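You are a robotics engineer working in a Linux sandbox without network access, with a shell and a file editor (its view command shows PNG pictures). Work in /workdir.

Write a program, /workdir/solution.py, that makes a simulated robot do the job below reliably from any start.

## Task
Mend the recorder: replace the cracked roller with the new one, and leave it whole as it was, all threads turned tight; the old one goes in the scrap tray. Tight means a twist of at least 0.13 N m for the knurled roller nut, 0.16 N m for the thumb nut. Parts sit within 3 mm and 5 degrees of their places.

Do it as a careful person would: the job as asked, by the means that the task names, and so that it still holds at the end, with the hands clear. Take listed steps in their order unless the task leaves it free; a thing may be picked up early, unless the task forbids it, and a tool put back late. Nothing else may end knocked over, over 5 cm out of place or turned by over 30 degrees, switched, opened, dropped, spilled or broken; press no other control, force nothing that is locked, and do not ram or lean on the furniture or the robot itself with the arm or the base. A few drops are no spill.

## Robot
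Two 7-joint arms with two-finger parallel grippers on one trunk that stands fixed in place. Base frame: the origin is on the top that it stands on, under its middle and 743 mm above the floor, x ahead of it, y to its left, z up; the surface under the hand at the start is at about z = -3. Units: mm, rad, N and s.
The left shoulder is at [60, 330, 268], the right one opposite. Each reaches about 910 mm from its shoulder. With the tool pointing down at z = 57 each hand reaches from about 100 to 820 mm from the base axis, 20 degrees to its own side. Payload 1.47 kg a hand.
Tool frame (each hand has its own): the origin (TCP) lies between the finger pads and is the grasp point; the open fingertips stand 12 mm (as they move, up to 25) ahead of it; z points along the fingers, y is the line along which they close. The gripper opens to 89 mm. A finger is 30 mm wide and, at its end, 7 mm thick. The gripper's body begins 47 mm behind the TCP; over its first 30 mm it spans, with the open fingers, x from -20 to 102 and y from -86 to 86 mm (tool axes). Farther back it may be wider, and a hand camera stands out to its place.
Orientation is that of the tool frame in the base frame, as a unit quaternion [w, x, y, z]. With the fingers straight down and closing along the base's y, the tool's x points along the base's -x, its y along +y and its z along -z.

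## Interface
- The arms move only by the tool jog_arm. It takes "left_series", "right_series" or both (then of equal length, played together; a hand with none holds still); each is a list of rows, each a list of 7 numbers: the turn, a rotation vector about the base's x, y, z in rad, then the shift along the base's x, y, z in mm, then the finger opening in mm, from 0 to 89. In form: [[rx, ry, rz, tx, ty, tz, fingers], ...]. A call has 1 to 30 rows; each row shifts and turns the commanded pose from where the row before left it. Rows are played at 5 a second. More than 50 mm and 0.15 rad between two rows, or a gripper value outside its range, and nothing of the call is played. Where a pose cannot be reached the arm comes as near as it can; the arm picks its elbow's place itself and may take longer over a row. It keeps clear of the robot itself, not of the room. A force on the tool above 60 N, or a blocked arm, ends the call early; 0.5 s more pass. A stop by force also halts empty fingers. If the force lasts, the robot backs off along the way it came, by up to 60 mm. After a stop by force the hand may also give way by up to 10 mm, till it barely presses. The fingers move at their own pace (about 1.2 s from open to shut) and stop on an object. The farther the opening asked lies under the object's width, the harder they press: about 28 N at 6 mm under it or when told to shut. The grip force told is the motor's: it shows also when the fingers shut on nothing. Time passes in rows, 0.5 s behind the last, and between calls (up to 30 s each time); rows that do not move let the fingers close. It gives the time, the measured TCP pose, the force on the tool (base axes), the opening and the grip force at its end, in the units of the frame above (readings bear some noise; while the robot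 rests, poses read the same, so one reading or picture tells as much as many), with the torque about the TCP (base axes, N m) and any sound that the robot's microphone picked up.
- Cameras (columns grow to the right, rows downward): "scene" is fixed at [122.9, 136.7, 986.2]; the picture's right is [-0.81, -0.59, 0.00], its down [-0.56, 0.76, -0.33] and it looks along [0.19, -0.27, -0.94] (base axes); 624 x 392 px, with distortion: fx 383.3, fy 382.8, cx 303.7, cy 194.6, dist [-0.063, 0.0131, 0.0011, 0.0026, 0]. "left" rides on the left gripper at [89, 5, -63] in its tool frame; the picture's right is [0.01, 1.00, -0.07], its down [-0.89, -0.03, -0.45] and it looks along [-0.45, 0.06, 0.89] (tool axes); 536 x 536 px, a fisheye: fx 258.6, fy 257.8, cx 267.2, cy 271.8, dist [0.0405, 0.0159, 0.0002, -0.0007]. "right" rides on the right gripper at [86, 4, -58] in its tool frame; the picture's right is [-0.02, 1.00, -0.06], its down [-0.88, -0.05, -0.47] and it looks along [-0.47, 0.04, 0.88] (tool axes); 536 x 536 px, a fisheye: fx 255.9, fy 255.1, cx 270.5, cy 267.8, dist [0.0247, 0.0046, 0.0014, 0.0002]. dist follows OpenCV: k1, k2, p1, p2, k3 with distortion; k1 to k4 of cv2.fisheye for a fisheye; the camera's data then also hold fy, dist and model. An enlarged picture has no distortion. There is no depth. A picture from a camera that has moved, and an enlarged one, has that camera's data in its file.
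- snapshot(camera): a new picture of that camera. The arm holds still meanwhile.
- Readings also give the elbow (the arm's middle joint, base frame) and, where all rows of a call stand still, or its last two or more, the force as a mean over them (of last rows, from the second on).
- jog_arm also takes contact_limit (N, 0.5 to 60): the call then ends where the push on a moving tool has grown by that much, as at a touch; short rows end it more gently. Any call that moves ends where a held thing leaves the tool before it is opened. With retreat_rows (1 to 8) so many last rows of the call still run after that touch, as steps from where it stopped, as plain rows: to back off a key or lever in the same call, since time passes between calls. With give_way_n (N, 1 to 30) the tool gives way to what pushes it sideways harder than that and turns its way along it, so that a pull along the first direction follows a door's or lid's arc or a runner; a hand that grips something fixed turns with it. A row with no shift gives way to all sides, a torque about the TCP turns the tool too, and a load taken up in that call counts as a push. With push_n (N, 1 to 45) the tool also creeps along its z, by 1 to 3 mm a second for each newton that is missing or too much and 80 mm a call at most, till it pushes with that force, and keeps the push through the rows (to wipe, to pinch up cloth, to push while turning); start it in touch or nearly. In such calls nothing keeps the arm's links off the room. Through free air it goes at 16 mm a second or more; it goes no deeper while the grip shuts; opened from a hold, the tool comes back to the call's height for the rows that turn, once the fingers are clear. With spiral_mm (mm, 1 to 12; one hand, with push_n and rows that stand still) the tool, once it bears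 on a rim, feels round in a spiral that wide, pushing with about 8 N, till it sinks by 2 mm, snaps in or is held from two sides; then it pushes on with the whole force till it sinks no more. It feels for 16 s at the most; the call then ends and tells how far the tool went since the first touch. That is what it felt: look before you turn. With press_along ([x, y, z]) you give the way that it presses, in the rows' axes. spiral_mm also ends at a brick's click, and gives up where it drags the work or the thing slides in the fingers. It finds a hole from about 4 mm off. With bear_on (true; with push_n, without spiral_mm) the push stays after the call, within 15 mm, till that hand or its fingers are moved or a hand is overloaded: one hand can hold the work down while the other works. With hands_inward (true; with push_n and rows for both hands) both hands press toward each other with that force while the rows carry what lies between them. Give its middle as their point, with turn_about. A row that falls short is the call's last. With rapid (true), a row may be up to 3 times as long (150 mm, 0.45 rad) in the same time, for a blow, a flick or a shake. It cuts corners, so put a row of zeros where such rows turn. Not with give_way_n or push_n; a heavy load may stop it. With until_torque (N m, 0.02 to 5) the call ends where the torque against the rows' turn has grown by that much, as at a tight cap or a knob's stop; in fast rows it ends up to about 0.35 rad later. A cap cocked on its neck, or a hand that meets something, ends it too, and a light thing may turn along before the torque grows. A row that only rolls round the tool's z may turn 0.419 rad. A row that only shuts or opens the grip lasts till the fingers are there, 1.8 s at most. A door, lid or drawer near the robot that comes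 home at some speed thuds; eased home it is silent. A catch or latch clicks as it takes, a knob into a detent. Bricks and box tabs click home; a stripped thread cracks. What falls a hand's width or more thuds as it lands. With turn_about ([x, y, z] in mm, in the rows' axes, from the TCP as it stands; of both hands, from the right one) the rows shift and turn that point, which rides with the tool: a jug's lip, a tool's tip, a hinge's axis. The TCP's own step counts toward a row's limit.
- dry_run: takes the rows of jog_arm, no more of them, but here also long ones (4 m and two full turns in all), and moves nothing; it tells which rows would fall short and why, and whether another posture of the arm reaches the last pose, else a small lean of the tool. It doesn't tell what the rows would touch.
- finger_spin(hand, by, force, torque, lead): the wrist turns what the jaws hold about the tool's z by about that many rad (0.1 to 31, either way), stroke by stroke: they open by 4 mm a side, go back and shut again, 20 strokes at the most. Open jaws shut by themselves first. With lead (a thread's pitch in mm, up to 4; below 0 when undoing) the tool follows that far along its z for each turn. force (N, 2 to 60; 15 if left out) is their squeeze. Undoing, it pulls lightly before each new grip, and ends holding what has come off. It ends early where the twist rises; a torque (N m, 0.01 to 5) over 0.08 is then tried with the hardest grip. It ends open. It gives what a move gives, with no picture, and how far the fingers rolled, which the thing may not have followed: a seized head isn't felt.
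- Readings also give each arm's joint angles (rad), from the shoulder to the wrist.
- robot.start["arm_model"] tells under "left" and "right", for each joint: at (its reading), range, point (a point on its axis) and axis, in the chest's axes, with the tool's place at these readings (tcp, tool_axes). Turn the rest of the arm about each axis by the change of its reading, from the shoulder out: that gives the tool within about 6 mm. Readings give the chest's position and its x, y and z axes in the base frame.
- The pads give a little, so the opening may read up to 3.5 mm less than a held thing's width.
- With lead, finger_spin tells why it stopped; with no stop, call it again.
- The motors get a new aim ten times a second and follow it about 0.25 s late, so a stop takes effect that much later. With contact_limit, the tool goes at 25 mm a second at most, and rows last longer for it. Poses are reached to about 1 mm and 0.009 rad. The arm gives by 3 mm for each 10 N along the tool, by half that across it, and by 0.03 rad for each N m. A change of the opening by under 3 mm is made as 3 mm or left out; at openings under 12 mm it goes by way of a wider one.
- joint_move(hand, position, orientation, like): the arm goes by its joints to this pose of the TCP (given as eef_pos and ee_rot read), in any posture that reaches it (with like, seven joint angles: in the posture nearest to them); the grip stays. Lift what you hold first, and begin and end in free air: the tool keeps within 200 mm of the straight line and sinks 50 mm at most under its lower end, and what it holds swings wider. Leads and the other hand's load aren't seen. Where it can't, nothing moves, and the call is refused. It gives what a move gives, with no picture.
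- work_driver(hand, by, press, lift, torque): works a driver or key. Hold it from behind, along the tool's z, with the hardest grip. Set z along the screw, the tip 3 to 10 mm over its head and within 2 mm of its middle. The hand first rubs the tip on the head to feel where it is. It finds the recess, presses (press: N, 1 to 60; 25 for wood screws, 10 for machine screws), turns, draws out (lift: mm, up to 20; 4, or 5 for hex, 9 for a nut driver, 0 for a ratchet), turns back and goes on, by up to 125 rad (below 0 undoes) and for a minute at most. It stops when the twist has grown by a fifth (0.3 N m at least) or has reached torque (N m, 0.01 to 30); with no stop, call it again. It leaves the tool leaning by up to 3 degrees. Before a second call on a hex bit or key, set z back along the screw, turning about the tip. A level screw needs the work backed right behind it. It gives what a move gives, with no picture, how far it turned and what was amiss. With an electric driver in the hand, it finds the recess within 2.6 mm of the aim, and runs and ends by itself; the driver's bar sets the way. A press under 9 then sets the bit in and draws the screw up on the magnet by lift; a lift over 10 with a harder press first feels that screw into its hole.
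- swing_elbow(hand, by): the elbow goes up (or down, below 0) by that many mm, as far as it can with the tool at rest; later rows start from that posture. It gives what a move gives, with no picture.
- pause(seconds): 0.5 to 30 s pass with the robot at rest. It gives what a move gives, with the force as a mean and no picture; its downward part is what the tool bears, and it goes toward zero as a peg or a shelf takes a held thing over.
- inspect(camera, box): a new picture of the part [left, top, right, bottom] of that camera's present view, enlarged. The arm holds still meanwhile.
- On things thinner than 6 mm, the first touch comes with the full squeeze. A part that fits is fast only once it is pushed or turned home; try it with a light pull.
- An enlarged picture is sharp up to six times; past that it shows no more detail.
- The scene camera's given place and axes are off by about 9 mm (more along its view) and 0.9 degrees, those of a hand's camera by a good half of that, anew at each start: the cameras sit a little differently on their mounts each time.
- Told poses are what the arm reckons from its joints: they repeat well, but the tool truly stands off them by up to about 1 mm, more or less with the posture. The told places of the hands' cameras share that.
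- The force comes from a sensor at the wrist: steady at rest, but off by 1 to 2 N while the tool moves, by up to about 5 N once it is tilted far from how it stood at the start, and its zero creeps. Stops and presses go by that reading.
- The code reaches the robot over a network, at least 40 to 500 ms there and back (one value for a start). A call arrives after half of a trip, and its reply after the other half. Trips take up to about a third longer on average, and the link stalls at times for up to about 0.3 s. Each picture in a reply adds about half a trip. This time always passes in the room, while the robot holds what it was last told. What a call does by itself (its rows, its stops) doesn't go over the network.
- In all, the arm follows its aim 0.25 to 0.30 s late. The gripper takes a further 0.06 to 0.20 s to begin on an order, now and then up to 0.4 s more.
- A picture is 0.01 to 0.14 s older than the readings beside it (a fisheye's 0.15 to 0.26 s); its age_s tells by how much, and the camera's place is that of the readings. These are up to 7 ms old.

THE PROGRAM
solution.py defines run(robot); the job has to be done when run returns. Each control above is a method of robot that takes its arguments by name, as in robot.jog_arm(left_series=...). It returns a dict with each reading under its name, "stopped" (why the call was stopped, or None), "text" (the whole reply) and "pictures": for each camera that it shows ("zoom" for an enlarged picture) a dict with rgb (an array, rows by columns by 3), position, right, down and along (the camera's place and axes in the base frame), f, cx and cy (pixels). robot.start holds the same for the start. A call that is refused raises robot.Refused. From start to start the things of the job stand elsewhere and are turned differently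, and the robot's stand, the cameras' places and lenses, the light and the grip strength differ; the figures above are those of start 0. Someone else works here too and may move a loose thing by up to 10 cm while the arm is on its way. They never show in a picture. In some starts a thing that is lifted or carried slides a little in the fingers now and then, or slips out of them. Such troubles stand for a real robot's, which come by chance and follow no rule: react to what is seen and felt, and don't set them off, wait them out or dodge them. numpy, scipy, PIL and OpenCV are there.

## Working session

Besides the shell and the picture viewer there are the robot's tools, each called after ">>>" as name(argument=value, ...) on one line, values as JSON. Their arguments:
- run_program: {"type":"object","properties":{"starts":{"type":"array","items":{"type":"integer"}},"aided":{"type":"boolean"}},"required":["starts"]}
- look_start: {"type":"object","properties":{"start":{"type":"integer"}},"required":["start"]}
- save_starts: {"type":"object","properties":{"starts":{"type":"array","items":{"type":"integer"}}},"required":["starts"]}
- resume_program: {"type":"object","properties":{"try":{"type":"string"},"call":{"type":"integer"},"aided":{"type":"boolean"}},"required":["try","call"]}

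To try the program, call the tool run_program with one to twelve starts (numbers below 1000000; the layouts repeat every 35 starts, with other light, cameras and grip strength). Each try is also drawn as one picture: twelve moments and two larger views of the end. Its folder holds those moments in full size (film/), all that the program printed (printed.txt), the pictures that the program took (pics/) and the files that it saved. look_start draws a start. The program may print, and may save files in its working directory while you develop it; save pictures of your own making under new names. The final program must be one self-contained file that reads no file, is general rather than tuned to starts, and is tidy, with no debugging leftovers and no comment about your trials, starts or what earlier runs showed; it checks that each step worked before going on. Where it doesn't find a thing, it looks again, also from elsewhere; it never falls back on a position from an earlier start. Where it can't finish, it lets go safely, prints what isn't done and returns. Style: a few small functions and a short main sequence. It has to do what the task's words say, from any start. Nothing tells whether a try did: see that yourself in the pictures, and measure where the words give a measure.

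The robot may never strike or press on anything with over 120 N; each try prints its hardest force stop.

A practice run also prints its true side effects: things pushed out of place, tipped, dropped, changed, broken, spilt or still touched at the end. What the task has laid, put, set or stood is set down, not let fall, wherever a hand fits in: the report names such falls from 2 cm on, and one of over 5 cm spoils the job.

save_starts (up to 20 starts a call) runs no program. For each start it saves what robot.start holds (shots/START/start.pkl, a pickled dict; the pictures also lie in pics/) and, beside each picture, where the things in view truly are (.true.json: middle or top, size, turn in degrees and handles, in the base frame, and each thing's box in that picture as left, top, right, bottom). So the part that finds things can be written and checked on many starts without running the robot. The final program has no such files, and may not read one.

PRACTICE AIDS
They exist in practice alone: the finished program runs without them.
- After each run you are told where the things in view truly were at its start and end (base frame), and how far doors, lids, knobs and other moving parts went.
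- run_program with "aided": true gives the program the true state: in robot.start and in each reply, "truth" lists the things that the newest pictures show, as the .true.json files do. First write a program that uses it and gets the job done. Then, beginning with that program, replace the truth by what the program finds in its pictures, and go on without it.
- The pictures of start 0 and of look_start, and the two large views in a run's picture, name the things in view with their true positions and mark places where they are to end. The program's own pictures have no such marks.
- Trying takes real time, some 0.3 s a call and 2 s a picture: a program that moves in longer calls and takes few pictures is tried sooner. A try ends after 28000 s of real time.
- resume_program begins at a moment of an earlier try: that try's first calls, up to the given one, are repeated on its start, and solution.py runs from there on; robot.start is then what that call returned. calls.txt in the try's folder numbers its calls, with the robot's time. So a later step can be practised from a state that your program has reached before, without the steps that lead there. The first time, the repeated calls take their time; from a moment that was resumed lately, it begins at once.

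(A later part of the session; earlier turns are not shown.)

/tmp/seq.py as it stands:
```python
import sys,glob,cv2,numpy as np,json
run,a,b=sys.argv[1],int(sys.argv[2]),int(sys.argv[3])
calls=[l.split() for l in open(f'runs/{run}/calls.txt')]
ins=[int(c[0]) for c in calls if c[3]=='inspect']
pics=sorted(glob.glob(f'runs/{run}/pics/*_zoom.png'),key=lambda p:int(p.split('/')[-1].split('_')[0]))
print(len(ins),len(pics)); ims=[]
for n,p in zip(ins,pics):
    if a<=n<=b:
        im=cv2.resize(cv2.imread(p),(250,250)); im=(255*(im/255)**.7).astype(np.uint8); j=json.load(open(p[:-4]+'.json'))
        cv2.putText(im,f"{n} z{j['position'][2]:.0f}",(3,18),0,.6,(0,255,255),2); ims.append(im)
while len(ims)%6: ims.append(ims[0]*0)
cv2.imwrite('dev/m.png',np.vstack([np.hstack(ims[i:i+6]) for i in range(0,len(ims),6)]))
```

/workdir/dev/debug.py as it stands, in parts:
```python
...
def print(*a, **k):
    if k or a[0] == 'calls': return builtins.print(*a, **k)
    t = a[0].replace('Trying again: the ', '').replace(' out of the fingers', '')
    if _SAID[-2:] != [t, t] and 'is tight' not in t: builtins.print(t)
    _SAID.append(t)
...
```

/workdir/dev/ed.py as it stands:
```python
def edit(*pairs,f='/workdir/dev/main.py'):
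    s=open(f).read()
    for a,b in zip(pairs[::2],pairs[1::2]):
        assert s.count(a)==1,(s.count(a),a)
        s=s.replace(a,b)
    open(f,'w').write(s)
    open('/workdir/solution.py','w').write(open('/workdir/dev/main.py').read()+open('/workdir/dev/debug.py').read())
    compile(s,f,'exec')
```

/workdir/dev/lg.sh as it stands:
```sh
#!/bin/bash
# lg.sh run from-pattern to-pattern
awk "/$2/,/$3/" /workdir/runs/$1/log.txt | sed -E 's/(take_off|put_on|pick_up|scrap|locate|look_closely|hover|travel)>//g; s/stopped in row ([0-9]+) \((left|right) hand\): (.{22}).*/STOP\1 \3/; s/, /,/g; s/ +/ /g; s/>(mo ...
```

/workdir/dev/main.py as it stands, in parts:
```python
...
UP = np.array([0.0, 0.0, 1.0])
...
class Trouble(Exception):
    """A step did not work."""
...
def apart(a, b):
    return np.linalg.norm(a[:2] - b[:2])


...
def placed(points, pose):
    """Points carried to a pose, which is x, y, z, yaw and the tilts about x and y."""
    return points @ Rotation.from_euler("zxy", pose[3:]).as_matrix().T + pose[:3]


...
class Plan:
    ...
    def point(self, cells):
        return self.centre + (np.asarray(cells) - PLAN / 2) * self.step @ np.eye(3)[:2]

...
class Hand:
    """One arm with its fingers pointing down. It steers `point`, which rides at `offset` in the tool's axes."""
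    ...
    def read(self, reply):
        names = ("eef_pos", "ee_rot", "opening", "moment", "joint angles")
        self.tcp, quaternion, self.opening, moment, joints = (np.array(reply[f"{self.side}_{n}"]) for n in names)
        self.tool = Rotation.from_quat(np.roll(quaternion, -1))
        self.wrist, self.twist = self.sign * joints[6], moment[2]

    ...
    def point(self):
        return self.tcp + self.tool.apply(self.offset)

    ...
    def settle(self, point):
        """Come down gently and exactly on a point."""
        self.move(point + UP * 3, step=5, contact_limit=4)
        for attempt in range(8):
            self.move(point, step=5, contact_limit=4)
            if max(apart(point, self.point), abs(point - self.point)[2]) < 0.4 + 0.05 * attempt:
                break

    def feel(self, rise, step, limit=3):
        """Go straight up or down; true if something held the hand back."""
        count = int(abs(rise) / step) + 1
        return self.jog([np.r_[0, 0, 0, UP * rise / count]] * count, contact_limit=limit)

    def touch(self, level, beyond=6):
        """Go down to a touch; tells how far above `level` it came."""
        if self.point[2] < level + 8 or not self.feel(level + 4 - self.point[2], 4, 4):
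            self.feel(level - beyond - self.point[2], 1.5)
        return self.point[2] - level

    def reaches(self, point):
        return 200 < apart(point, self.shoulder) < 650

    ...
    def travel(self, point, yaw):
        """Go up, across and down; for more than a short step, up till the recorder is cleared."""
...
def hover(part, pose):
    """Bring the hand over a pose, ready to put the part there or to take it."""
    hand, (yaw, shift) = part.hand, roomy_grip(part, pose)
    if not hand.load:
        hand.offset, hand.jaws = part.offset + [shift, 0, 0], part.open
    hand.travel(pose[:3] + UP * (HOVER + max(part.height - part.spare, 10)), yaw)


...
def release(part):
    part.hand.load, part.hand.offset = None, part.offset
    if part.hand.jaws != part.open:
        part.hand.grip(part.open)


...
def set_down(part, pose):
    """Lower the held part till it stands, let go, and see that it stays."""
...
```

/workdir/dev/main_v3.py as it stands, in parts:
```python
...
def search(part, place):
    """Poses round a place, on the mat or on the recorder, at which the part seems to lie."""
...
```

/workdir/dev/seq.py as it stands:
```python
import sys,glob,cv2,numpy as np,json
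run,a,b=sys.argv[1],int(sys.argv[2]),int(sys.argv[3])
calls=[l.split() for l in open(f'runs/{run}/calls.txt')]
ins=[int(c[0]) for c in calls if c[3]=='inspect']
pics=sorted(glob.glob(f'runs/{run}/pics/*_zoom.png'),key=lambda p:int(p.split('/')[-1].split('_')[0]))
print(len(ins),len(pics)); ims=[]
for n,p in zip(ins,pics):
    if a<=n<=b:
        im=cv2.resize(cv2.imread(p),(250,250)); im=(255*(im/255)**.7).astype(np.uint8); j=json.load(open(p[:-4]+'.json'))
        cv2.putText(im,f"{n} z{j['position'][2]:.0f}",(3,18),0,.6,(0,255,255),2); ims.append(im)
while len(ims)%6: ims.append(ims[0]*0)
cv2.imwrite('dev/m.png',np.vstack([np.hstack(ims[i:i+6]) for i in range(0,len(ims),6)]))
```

View /workdir/dev/m.png

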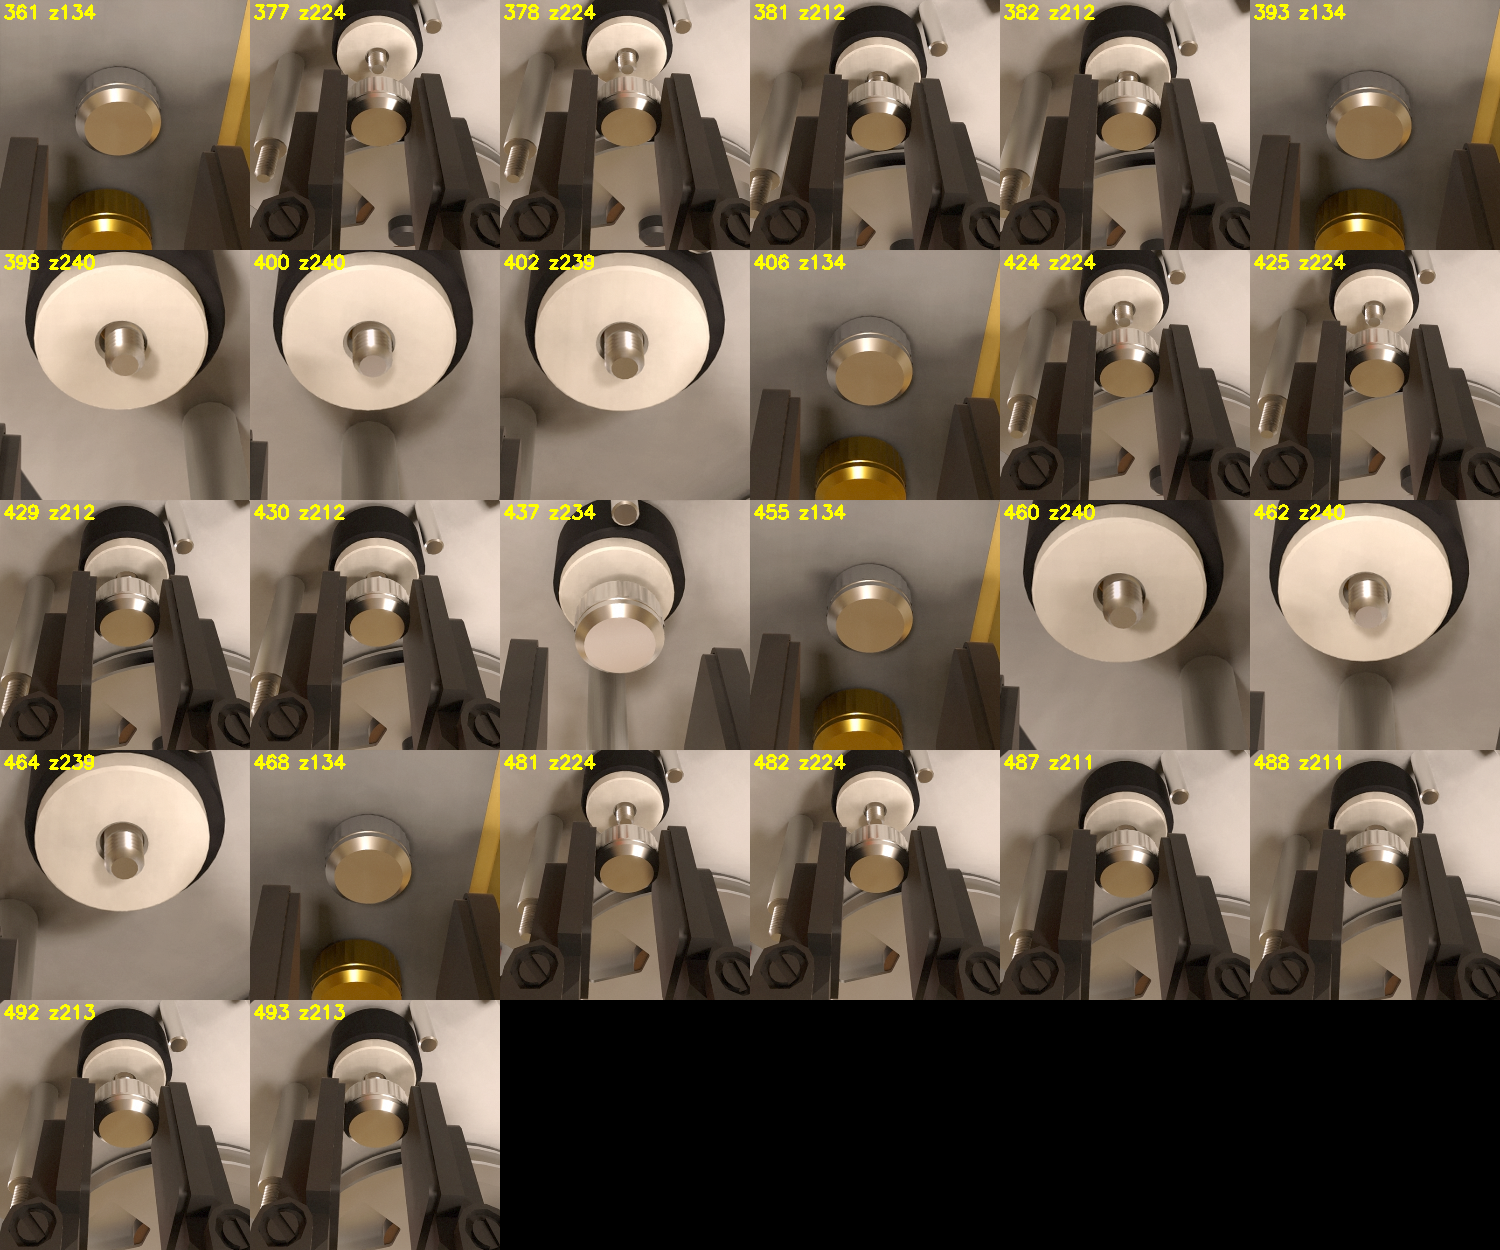

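```bash
cd /workdir && python3 dev/seq.py 026_start113 560 640; sed -n '380,392p;562,600p' runs/026_start113/calls.txt | sed 's/ s jog_arm//;s/ s inspect/i/' | tr '\n' ';'; cat > dev/touch.py <<'E'
import re,glob,sys,numpy as np
np.set_printoptions(precision=1,suppress=True,linewidth=200)
R={'roller':[],'thumb':[]}
for f in sorted(glob.glob('/workdir/runs/0*/log.txt')):
    run=f.split('/')[-2]
    if int(run[:3])<18: continue
    L=open(f).read().split('\n'); cur=''
    for i,l in enumerate(L):
        if l.startswith('====='): cur=l
        if 'start_thread>touch>feel' in l:
            prev=[x for x in L[:i] if ' op ' in x][-1]
            z=lambda x: eval(re.search(r'\[.*?\]',x)[0])[2]
            R['roller' if 'roller' in cur else 'thumb'].append(z(prev)-z(l))
for k,v in R.items(): print(k,len(v),np.percentile(v,[0,2,5,10,25,50,75,90,100]))
E
python3 dev/touch.py
```

```text
141 141
380 701.1;381 701.3i;382 701.8i;383 703.0;384 704.2;385 705.1;386 709.1;387 714.6;388 717.0;389 718.2;390 719.5;391 721.2;392 722.1;562 998.0i;563 1002.5i;564 1007.3;565 1007.5i;566 1008.7i;567 1015.1;568 1020.1;569 1020.3i;570 1021.7;571 1023.0;572 1023.9;573 1024.8;574 1025.7;575 1029.2;576 1031.2;577 1032.1;578 1034.1;579 1035.2;580 1036.8;581 1037.9;582 1043.4;583 1043.6i;584 1048.0i;585 1052.3;586 1052.5i;587 1053.6i;588 1060.0;589 1065.0;590 1065.2i;591 1066.6;592 1067.7;593 1068.7;594 1069.5;595 1070.5;596 1071.4;597 1074.3;598 1076.0;599 1076.9;600 1079.0;roller 31 [0.4 0.6 0.9 1.1 1.8 2.6 3.  3.4 4.3]
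thumb 42 [2.7 2.8 2.8 3.2 3.7 4.7 5.2 5.4 5.9]
```

View /workdir/dev/m.png

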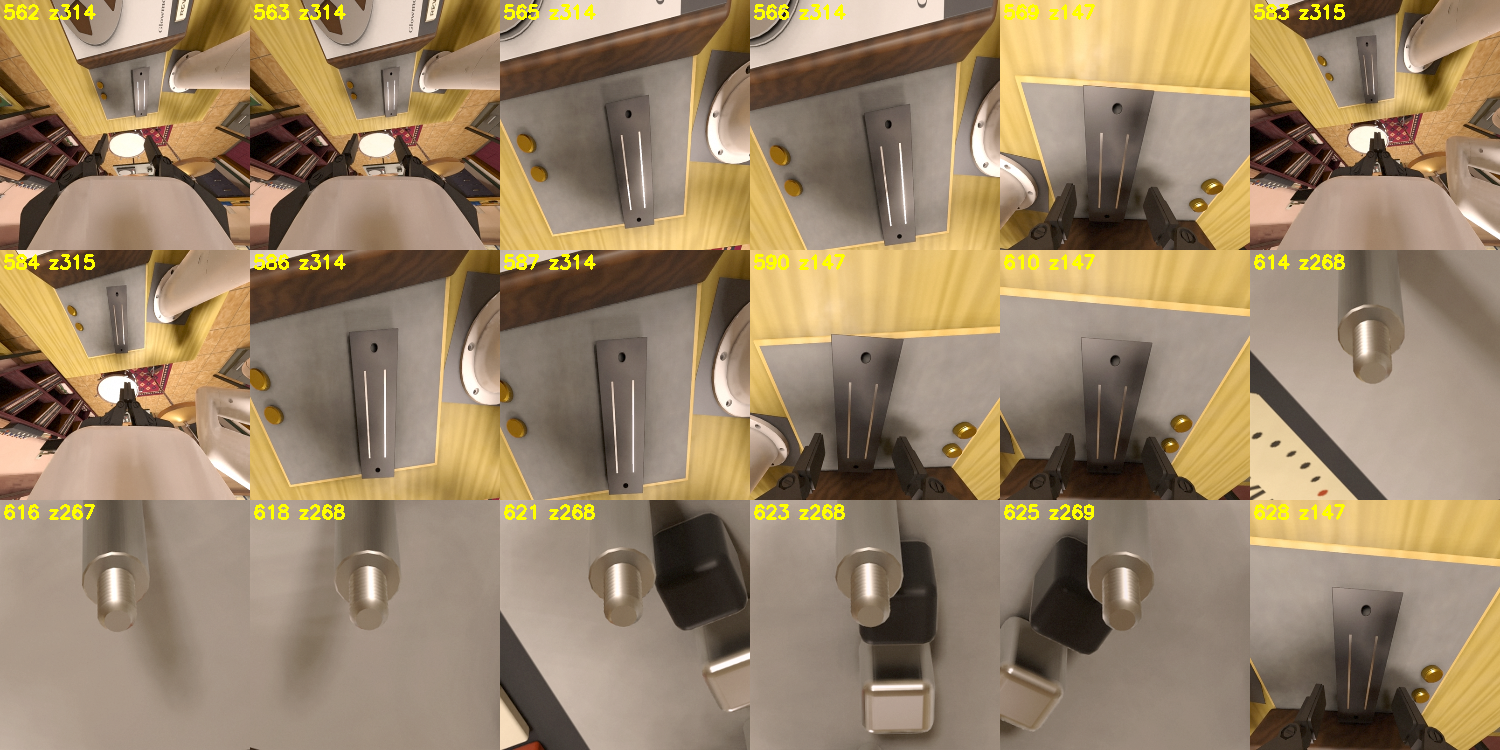

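```bash
cd /workdir && cat > solution.py <<'E'
def run(robot):
    print([l[:200] for l in robot.start['text'].split('\n') if not l.startswith(('right','chest'))])
E
```

```text
(no output)
```

>>> resume_program(try="026_start113", call=383)

```text
start 113: the program ran to its end; ended at 703 s after 0 calls; force stops 1, the hardest at 60 N; side effects: reeler nut is still touched; picture: runs/028_start113/film.png
truly, at the start (base frame, mm): new roller middle [422.0, -81.0, 21.0], turned -118.0 degrees; head cover middle [285.0, 125.0, 121.0], turned -78.0 degrees; thumb nut middle [269.0, 201.0, 142.0], turned -78.0 degrees; thumb nut middle [302.0, 49.0, 142.0], turned -78.0 degrees; scrap tray top [427.0, -171.0, 15.0], turned -75.0 degrees; recorder middle [340.0, 137.0, 78.0], turned -78.0 degrees; scrap tray middle [427.0, -171.0, 23.0], turned -75.0 degrees; recorder work board middle [345.0, 138.0, 5.0], turned -78.0 degrees; leaflet middle [657.0, -49.0, 132.0], turned -78.0 degrees
truly, at the end (base frame, mm): new roller middle [293.0, 93.0, 97.0], turned 67.0 degrees; nylon washer middle [292.0, 93.0, 109.0], turned -61.0 degrees; head cover middle [296.0, 406.0, 26.0], turned -77.0 degrees; thumb nut middle [399.0, 428.0, 18.0], turned 115.0 degrees; thumb nut middle [409.0, 385.0, 18.0], turned -175.0 degrees; cracked roller middle [429.0, -174.0, 25.0], turned -157.0 degrees; scrap tray top [427.0, -171.0, 15.0], turned -75.0 degrees; recorder middle [340.0, 137.0, 78.0], turned -77.0 degrees; recorder work board middle [345.0, 138.0, 5.0], turned -78.0 degrees; scrap tray middle [427.0, -171.0, 23.0], turned -75.0 degrees; leaflet middle [657.0, -49.0, 132.0], turned -78.0 degrees
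truly, parts that move: snare drum third tension screw turns from 0 (shut) to 360 (open) degrees: -0 at the start, -0 to -0 on the way, -0 at the end; snare drum second tension screw turns from 0 (shut) to 360 (open) degrees: -0 at the start, -0 to -0 on the way, -0 at the end; snare drum fourth tension screw turns from 0 (shut) to 360 (open) degrees: -0 at the start, -0 to -0 on the way, -0 at the end
['t: 703.0', 'left_eef_pos: [292.4, 92.9, 147.4]', 'left_ee_rot: [-0.003, 0.206, 0.978, 0.001]', 'left_wrist_force: [0.4, -1.3, -2.5]', 'left_moment: [-0.01, -0.19, 0.03]', 'left_opening: 20.3', 'left_grip_force: 27.7', 'left_joint angles: [-0.499, -0.979, 1.168, 2.562, 0.92, 1.283, 2.78]', 'left_elbow: [-120.0, 177.0, 447.9]', "left joints allow a turn about the tool's z of: [6.283, -0.349]", 'stops so far: 1, the hardest at 60 N', 'stopped in row 1 (left hand): the force on the tool passed its limit at 60 N (the readings are from after the stop); the commanded pose is now the measured one']
```

```bash
cd /workdir && cp dev/main.py solution.py; dev/lg.sh 027_start113 "===== put_on new" "===== put_on washer" | grep -v "look \|seize\|sight_pin>move" | cut -c1-150 | head -70
```

```text
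===== put_on new roller call 293 t 572.0 seat [291.77 93.75 106.43 0.22 0. 0. ]
 fit 45 [291.6 92.99 117.94] d [-0.17 -0.76 0.27] ang [70.3 0. 0. ] score 0.68
 fit 46 [291.88 92.6 117.21] d [ 0.11 -1.15 -0.46] ang [99.7 0. 0. ] score 0.66
 fit 47 [293.12 91.29 115.54] d [ 1.35 -2.46 -2.12] ang [128. 0. 0.] score 0.72
 fit 48 [421.71 -80.28 28.88] d [ 0.03 -0.05 -0.27] ang [-91.4 0. 0. ] score 0.80
314 606.7 r feel [421.8,-80.5,43.5] tl [1 1] j7 2.128 op 34.3 F [0.2,-0.1,-0.5] Mz -0.02
315 608.2 r move>steer [421.2,-81.4,191.2] tl [0 0] j7 2.129 op 34.3 F [0.3,0.2,-0.5] Mz -0.03
316 613.8 r move>steer [291.8,92.4,191.9] tl [-3 -3] j7 -0.703 op 34.3 F [0.3,0.0,-0.1] Mz -0.02
317 615.8 r move>steer [292.2,91.9,159.2] tl [-3 -3] j7 -0.691 op 34.3 F [0.6,-0.1,0.0] Mz -0.02
 TRUE new roller [293.0,92.0,141.0] yaw 72.0 tilt 0 [132.0,150.0]
 fit 49 [292.21 91.11 149.19] d [ 0.03 -0.76 -1.36] ang [98.9 0. 0. ] score 0.79
 TRUE new roller [293.0,93.0,141.0] yaw 72.0 tilt 0 [132.0,150.0]
 fit 50 [292.24 91.23 149.51] d [ 0.06 -0.65 -1.04] ang [98.9 -0. 0.1] score 0.78
320 617.8 r settle>move>steer [292.1,91.7,150.1] tl [-3 -3] j7 -0.688 op 34.3 F [0.6,0.0,-0.4] Mz -0.01
321 618.8 r settle>move>steer [292.3,91.7,148.3] tl [-3 -3] j7 -0.688 op 34.3 F [0.7,-0.4,-0.4] Mz -0.01
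322 619.7 r settle>move>steer [292.3,91.6,147.4] tl [-3 -3] j7 -0.688 op 34.3 F [0.5,-0.2,-0.5] Mz -0.01
 TRUE new roller [293.0,92.0,129.0] yaw 72.0 tilt 0 [120.0,138.0]
 fit 51 [292.5 90.61 137.23] d [ 0.44 -1.81 -1.53] ang [98.8 0. 0. ] score 0.81
 fit 52 [292.53 90.71 137.29] d [ 0.47 -1.72 -1.46] ang [98.8 0.1 0.2] score 0.81
325 621.8 r settle>move>steer [291.8,94.0,152.6] tl [-3 -3] j7 -0.684 op 34.3 F [0.3,-0.1,-0.8] Mz -0.02
326 622.7 r settle>move>steer [291.8,93.5,149.1] tl [-1 6] j7 -0.688 op 34.3 F [0.6,0.1,-0.2] Mz -0.02
 TRUE new roller [292.0,94.0,131.0] yaw 72.0 tilt 0 [122.0,140.0]
 fit 53 [291.96 92.57 138.99] d [-0.06 -0.03 0.07] ang [99.1 0. 0. ] score 0.80
 fit 54 [291.95 92.74 139.18] d [-0.07 0.14 0.26] ang [99.1 0.4 -0.1] score 0.81
329 625.2 r slide_home>feel [291.1,94.2,145.0] tl [-1 6] j7 -0.684 op 34.3 F [0.1,-0.1,0.1] Mz -0.02 STOP5 the force on the tool 
330 627.9 r slide_home [291.3,94.1,144.8] tl [-1 6] j7 -0.684 op 34.3 F [0.2,-0.9,2.7] Mz -0.02
331 632.8 r slide_home [292.0,92.9,138.3] tl [-1 6] j7 -0.681 op 34.3 F [-0.1,-0.6,-0.6] Mz -0.02 the right tool went since the first touch: [0.7,-1.1
TROUBLE the new roller does not go home
332 634.5 r feel [292.0,92.8,151.3] tl [-1 6] j7 -0.686 op 34.3 F [0.2,0.0,-0.6] Mz -0.02
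333 635.4 r set_down>move>steer [292.0,92.1,191.0] tl [ 2 -1] j7 -0.698 op 34.3 F [-0.1,-0.3,-0.6] Mz -0.02
334 640.5 r set_down>move>steer [382.7,-89.3,191.0] tl [-4 1] j7 1.789 op 34.3 F [0.3,0.2,0.0] Mz -0.01
335 645.8 r set_down>move>steer [382.3,-89.6,77.6] tl [-2 1] j7 1.824 op 34.3 F [0.3,-0.3,-0.2] Mz -0.01
336 648.3 r set_down>touch>feel [382.4,-89.6,44.5] tl [-4 1] j7 1.847 op 34.3 F [0.4,0.0,-0.5] Mz -0.01
337 650.2 r set_down>touch>feel [382.5,-89.4,38.7] tl [-4 1] j7 1.852 op 34.3 F [-0.1,-0.2,0.1] Mz -0.01 STOP6 the force on the tool 
338 651.5 r set_down>release [382.5,-89.4,38.7] tl [-4 1] j7 1.852 op 43.2 F [0.2,-0.1,-0.1] Mz -0.01
339 652.4 r set_down>move>steer [382.2,-89.6,76.5] tl [-2 1] j7 1.824 op 43.2 F [0.6,-0.2,-0.6] Mz -0.02
340 653.3 r set_down>move>steer [381.8,-88.4,76.2] tl [-4 1] j7 1.827 op 43.2 F [0.3,0.0,-0.3] Mz -0.02
 TRUE new roller [383.0,-90.0,21.0] yaw -98.0 tilt 0 [11.0,30.0]
 fit 55 [382.45 -89.6 28.91] d [ 0.74 -0.65 -0.8 ] ang [-70.6 0. 0. ] score 0.80
 fit 56 [291.56 93.22 118.21] d [-0.26 0.42 0.54] ang [70.2 0. 0. ] score 0.63
 fit 57 [292.03 92.22 116.73] d [ 0.2 -0.58 -0.94] ang [99.9 0. 0. ] score 0.61
 fit 58 [292.98 91.4 115.27] d [ 1.16 -1.41 -2.39] ang [128. 0. 0.] score 0.75
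 fit 59 [382.63 -89.07 28.97] d [-0.02 1.12 -0.74] ang [-71.1 0. 0. ] score 0.80
368 694.5 r feel [383.0,-89.6,43.7] tl [-5 -4] j7 1.859 op 34.3 F [0.2,-0.3,-0.5] Mz -0.01
369 696.0 r move>steer [381.9,-90.3,191.0] tl [-8 -4] j7 1.777 op 34.3 F [0.3,0.0,-0.8] Mz -0.02
370 701.2 r move>steer [292.2,93.5,192.0] tl [ 7 -1] j7 -0.681 op 34.3 F [0.4,0.0,-0.5] Mz -0.01
371 703.2 r move>steer [292.3,92.5,159.2] tl [ 6 -2] j7 -0.672 op 34.3 F [0.3,-0.1,-0.6] Mz 0.0
 TRUE new roller [293.0,93.0,141.0] yaw 67.0 tilt 0 [131.0,150.0]
 fit 60 [292.79 91.28 148.73] d [ 0.44 -1.2 -1.82] ang [99.5 0. 0. ] score 0.78
 TRUE new roller [293.0,93.0,141.0] yaw 66.0 tilt 0 [132.0,150.0]
 fit 61 [292.72 91.24 148.94] d [ 0.37 -1.24 -1.62] ang [99.5 0.1 -0.4] score 0.79
374 705.4 r settle>move>steer [291.7,94.2,152.9] tl [-2 1] j7 -0.672 op 34.3 F [0.4,0.0,-0.4] Mz -0.01
375 706.3 r settle>move>steer [291.4,93.4,149.3] tl [-4 1] j7 -0.672 op 34.3 F [0.2,0.0,-0.4] Mz -0.01
376 707.2 r settle>move>steer [291.9,94.6,149.4] tl [-4 1] j7 -0.67 op 34.3 F [0.3,0.1,-0.2] Mz -0.01
377 708.1 r settle>move>steer [291.9,94.5,149.4] tl [-2 1] j7 -0.67 op 34.3 F [0.5,0.3,-0.4] Mz -0.01
378 709.0 r settle>move>steer [291.7,93.3,149.3] tl [-2 1] j7 -0.672 op 34.3 F [0.3,0.0,-0.3] Mz -0.01
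379 709.9 r settle>move>steer [291.7,93.4,149.3] tl [-4 1] j7 -0.672 op 34.3 F [0.3,0.3,-0.3] Mz -0.01
380 710.8 r settle>move>steer [290.9,94.6,149.2] tl [6 1] j7 -0.658 op 34.3 F [0.4,0.0,-0.4] Mz -0.01
381 711.7 r settle>move>steer [291.8,94.3,150.3] tl [6 1] j7 -0.661 op 34.3 F [0.3,0.0,-0.4] Mz -0.02
382 712.6 r settle>move>steer [291.5,94.4,150.0] tl [6 1] j7 -0.66 op 34.3 F [0.2,0.0,0.0] Mz -0.01
 TRUE new roller [292.0,94.0,131.0] yaw 66.0 tilt 0 [122.0,140.0]
 fit 62 [291.55 92.61 139.31] d [-0.44 -0.6 -0.22] ang [99.7 0. 0. ] score 0.80
 fit 63 [291.44 92.65 139.3 ] d [-0.54 -0.57 -0.23] ang [99.7 0.1 -0.1] score 0.80
385 715.4 r slide_home>feel [291.6,94.5,144.5] tl [ 6 -2] j7 -0.656 op 34.3 F [0.3,-0.6,0.9] Mz -0.01 STOP5 the force on the tool 
386 718.0 r slide_home [291.6,94.5,144.4] tl [ 6 -2] j7 -0.656 op 34.3 F [-0.1,-1.0,2.4] Mz -0.01
387 723.9 r slide_home [291.5,93.0,115.6] tl [10 10] j7 -0.632 op 34.3 F [0.2,-0.3,0.4] Mz -0.01 the right tool went since the first touch: [-0.1,-1.1
388 725.2 r release [291.5,93.0,115.5] tl [10 10] j7 -0.632 op 43.2 F [0.3,0.1,-0.5] Mz -0.01
389 726.1 r move>steer [291.8,93.2,152.6] tl [1 4] j7 -0.663 op 43.2 F [-0.1,-0.1,-0.1] Mz -0.02
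390 727.0 r move>steer [291.9,93.0,153.1] tl [1 2] j7 -0.674 op 43.2 F [0.3,0.2,-0.5] Mz -0.02
 TRUE new roller [292.0,93.0,97.0] yaw 66.0 tilt 0 [88.0,106.0]
```

```bash
cd /workdir && cat > dev/touch2.py <<'E'
import re,glob,sys,numpy as np,collections
np.set_printoptions(precision=1,suppress=True,linewidth=200)
R=collections.defaultdict(list)
H={'thumb nut':10.6,'roller nut':10,'washer':10,'head cover':19,'cracked roller':14.7,'new roller':14.7}
z=lambda x: eval(re.search(r'\[.*?\]',x)[0])[2]
for f in sorted(glob.glob('/workdir/runs/0*/log.txt')):
    run=f.split('/')[-2]
    if int(run[:3]) not in (18,20,24,25,27): continue
    L=[l for l in open(f).read().split('\n') if ' op ' in l or l.startswith('=====')]; cur=''
    for i,l in enumerate(L):
        if l.startswith('====='): cur=[k for k in H if k in l]
        if 'set_down>release' in l:
            hv=[x for x in L[:i] if 'set_down>hover' in x][-1]
            e=z(l)-z(hv)+22+H[cur[0]]; R[cur[0]].append(e)
for k,v in R.items(): print(k,len(v),np.percentile(v,[0,5,25,50,75,90,95]),np.sort(v)[-8:])
E
python3 dev/touch2.py
```

```text
thumb nut 93 [-2.5 -1.3 -0.6 -0.   0.6  1.2  1.5] [1.4 1.4 1.5 1.6 1.7 2.1 2.7 4.4]
head cover 53 [-2.  -1.3 -0.1  0.9  5.9  9.   9.7] [ 8.4  8.8  9.   9.1  9.3 10.2 12.8 28.8]
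roller nut 46 [-1.7 -1.5 -0.8 -0.2  0.4  1.7  3.6] [1.2 1.4 1.6 1.9 3.5 3.6 4.2 6.3]
washer 40 [-1.  -0.9 -0.3  0.1  0.5  0.9  1.2] [0.8 0.9 0.9 0.9 1.  1.2 1.3 1.4]
cracked roller 38 [-2.4 -1.8 -1.   0.6  2.4  3.5  4. ] [2.9 3.2 3.5 3.5 3.6 4.  4.2 8. ]
new roller 1 [-2.2 -2.2 -2.2 -2.2 -2.2 -2.2 -2.2] [-2.2]
```

```bash
cd /workdir/dev && python3 - <<'E'
from ed import edit
edit('''def set_down(part, pose):
    """Lower the held part till it stands, let go, and see that it stays."""
    hover(part, pose)
    if part.hand.touch(pose[2], 15) > 4 + max(part.height / 2, part.length / 6):
        pose[1] += 40 * part.hand.sign
        raise Trouble(f"something lies where the {part.name} should go")
    part.pose = pose.copy()
    release(part)
''','''def set_down(part, pose, asides):
    """Lower the held part till it stands, a step aside if something lies there; let go, and see that it stays."""
    for aside in (0, *asides):
        place = np.r_[placed(np.array([aside, 0, 0]), pose), pose[3:]]
        hover(part, place)
        if part.hand.touch(pose[2], 15) < 4:
            break
    part.pose = place
    release(part)
''',
'set_down(part, part.rest)','set_down(part, part.rest, asides=(22, -38))',
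'roller.seat[3:]])\n    find_tray','roller.seat[3:]], asides=(3,))\n    find_tray',
'''hand.touch(entry[2], 8) < 1.5''','''hand.touch(entry[2], 8) < 4''',
'''hand.settle(entry + UP * 3)''','''hand.settle(entry + UP * 6)''',
'''{"push_n": 6, "spiral_mm": 4}):''','''{"push_n": 6, "spiral_mm": 4}, {"push_n": 6}):''',
'''    rise = part.pins[0][2] + part.height - hand.point[2] if apart(hand.point, part.seat) < 10 else 0
    if hand.feel(max(rise, 0) + 5, 3, 8):
''','''    rise = part.pins[0][2] + part.height - hand.point[2] if apart(hand.point, part.seat) < 10 else 0
    clear = hand.point[2] + max(rise, 0) + 5
    if all(hand.feel(clear - hand.point[2], 3, 8) for attempt in range(2)):
''')
E
cd .. && python3 dev/fake.py | tail -5; grep -n "sticks" runs/0{18,20,24,25,27}*/log.txt | head; 
```

```text
The roller nut is tight at 0.30 N m.
The left thumb nut is tight at 0.30 N m.
The right thumb nut is tight at 0.30 N m.
The recorder is mended.
365
runs/024_start22/log.txt:554:TROUBLE the head cover sticks
runs/025_start22/log.txt:881:TROUBLE the head cover sticks
runs/027_start116/log.txt:494:TROUBLE the roller nut sticks
runs/027_start116/log.txt:587:TROUBLE the roller nut sticks
```

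```bash
cd /workdir/dev && python3 - <<'E'
from ed import edit
edit('max(3.5, 1.6 * part.spare)','max(3.5, 2 * part.spare - 1)')
E
cd .. && cp dev/main.py dev/main_v7.py && cat dev/main.py > solution.py && cat >> solution.py <<'E'


def run(robot):
    hand = Hand(robot, "left", [])
    for yaw in (np.pi / 2, -np.pi / 2):
        for z in (250, 185, 45):
            hand.jaws = 70
            hand.travel(np.array([330., 400, 250]), yaw)
            out = []
            for y in (270, 330, 400, 460):
                first = np.r_[0, 0, 0, np.array([300, y, z]) - hand.tcp, 70]
                rows = [first.tolist()] + [[0, 0, 0, -5, 0, 0, 70]] * 28
                out.append((y, robot.dry_run(left_series=rows)["text"][:130]))
            print(round(yaw, 1), z, out)
E
```

```text
(no output)
```

>>> run_program(starts=[11], aided=true)

```text
start 11: the program ran to its end; ended at 10 s after 30 calls; force stops 0; side effects: none; picture: runs/029_start11/film.png
truly, at the start (base frame, mm): new roller middle [324.0, -165.0, 18.0], turned 77.0 degrees; head cover middle [226.0, 75.0, 114.0], turned -90.0 degrees; thumb nut middle [226.0, 149.0, 135.0], turned -90.0 degrees; thumb nut middle [226.0, 0.0, 135.0], turned -90.0 degrees; scrap tray top [290.0, -259.0, 13.0], turned 121.0 degrees; recorder middle [280.0, 74.0, 73.0], turned -90.0 degrees; leaflet middle [549.0, -176.0, 130.0], turned -90.0 degrees; scrap tray middle [290.0, -259.0, 19.0], turned 121.0 degrees; recorder work board middle [285.0, 74.0, 3.0], turned -90.0 degrees
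truly, at the end (base frame, mm): new roller middle [324.0, -165.0, 18.0], turned 77.0 degrees; head cover middle [226.0, 75.0, 114.0], turned -90.0 degrees; thumb nut middle [226.0, 149.0, 135.0], turned -90.0 degrees; thumb nut middle [226.0, 0.0, 135.0], turned -90.0 degrees; scrap tray top [290.0, -259.0, 13.0], turned 121.0 degrees; leaflet middle [549.0, -176.0, 130.0], turned -90.0 degrees; scrap tray middle [290.0, -259.0, 19.0], turned 121.0 degrees; snare drum second tension screw middle [256.0, 637.0, -39.0], turned to -0.0 degrees (shut 0.0, open 360.0); recorder middle [280.0, 74.0, 73.0], turned -90.0 degrees; snare drum third tension screw middle [455.0, 637.0, -39.0], turned to -0.0 degrees (shut 0.0, open 360.0); recorder work board middle [285.0, 74.0, 3.0], turned -90.0 degrees
truly, parts that move: snare drum second tension screw turns from 0 (shut) to 360 (open) degrees: -0 at the start, -0 to -0 on the way, -0 at the end; snare drum third tension screw turns from 0 (shut) to 360 (open) degrees: -0 at the start, -0 to -0 on the way, -0 at the end
l short: row 24, 25, 26, 27, 28, 29 (row 24: the arm would meet the robot's body; short by 5.0 mm and 0.0 rad; "), (400, 'every row is in reach'), (460, 'every row is in reach')]
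1.6 185 [(270, "left hand would fall short: row 29 (row 29: the arm would meet the robot's body; short by 5.0 mm and 0.0 rad; no clear posture rea"), (330, "left hand would fall short: row 22, 23, 24, 25, 26, 27, 28, 29 (row 22: the arm would meet the robot's body; short by 5.0 mm and 0"), (400, "left hand would fall short: row 28, 29 (row 28: the arm would meet the robot's body; short by 5.0 mm and 0.0 rad; no clear posture"), (460, 'every row is in reach')]
1.6 45 [(270, 'left hand would fall short: row 18, 19, 20, 21, 22, 23, 24, 25, 26, 27, 28, 29 (row 18: joint 2, 4 at its end (1 is at the shoulde'), (330, 'left hand would fall short: row 15, 16, 17, 18, 19, 20, 21, 22, 23, 24, 25, 26, 27, 28, 29 (row 15: joint 4 at its end (1 is at th'), (400, 'left hand would fall short: row 18, 19, 20, 21, 22, 23, 24, 25, 26, 27, 28, 29 (row 18: joint 4 at its end (1 is at the shoulder);'), (460, 'left hand would fall short: row 28, 29 (row 28: joint 2, 4 at its end (1 is at the shoulder); short by 6.0 mm and 0.0 rad; another')]
-1.6 250 [(270, 'every row is in reach'), (330, "left hand would fall short: row 24, 25, 26, 27, 28, 29 (row 24: the arm would meet the robot's body; short by 4.0 mm and 0.0 rad; "), (400, 'every row is in reach'), (460, 'every row is in reach')]
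-1.6 185 [(270, "left hand would fall short: row 27, 28, 29 (row 27: the arm would meet the robot's body; short by 4.0 mm and 0.0 rad; no clear pos"), (330, "left hand would fall short: row 22, 23, 24, 25, 26, 27, 28, 29 (row 22: the arm would meet the robot's body; short by 7.0 mm and 0"), (400, "left hand would fall short: row 29 (row 29: the arm would meet the robot's body; short by 5.0 mm and 0.0 rad; another posture of t"), (460, 'every row is in reach')]
-1.6 45 [(270, 'left hand would fall short: row 18, 19, 20, 21, 22, 23, 24, 25, 26, 27, 28, 29 (row 18: joint 2, 4 at its end (1 is at the shoulde'), (330, 'left hand would fall short: row 16, 17, 18, 19, 20, 21, 22, 23, 24, 25, 26, 27, 28, 29 (row 16: joint 4 at its end (1 is at the sh'), (400, 'left hand would fall short: row 19, 20, 21, 22, 23, 24, 25, 26, 27, 28, 29 (row 19: joint 2, 4 at its end (1 is at the shoulder); '), (460, 'left hand would fall short: row 28, 29 (row 28: joint 2, 4 at its end (1 is at the shoulder); short by 5.0 mm and 0.0 rad; another')]
```

```bash
cd /workdir/dev && python3 - <<'E'
from ed import edit
edit('return 200 < apart(point, self.shoulder) < 650','return 178 < apart(point, self.shoulder) < 650')
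E
cp main.py main_v7.py
```

```text
(no output)
```

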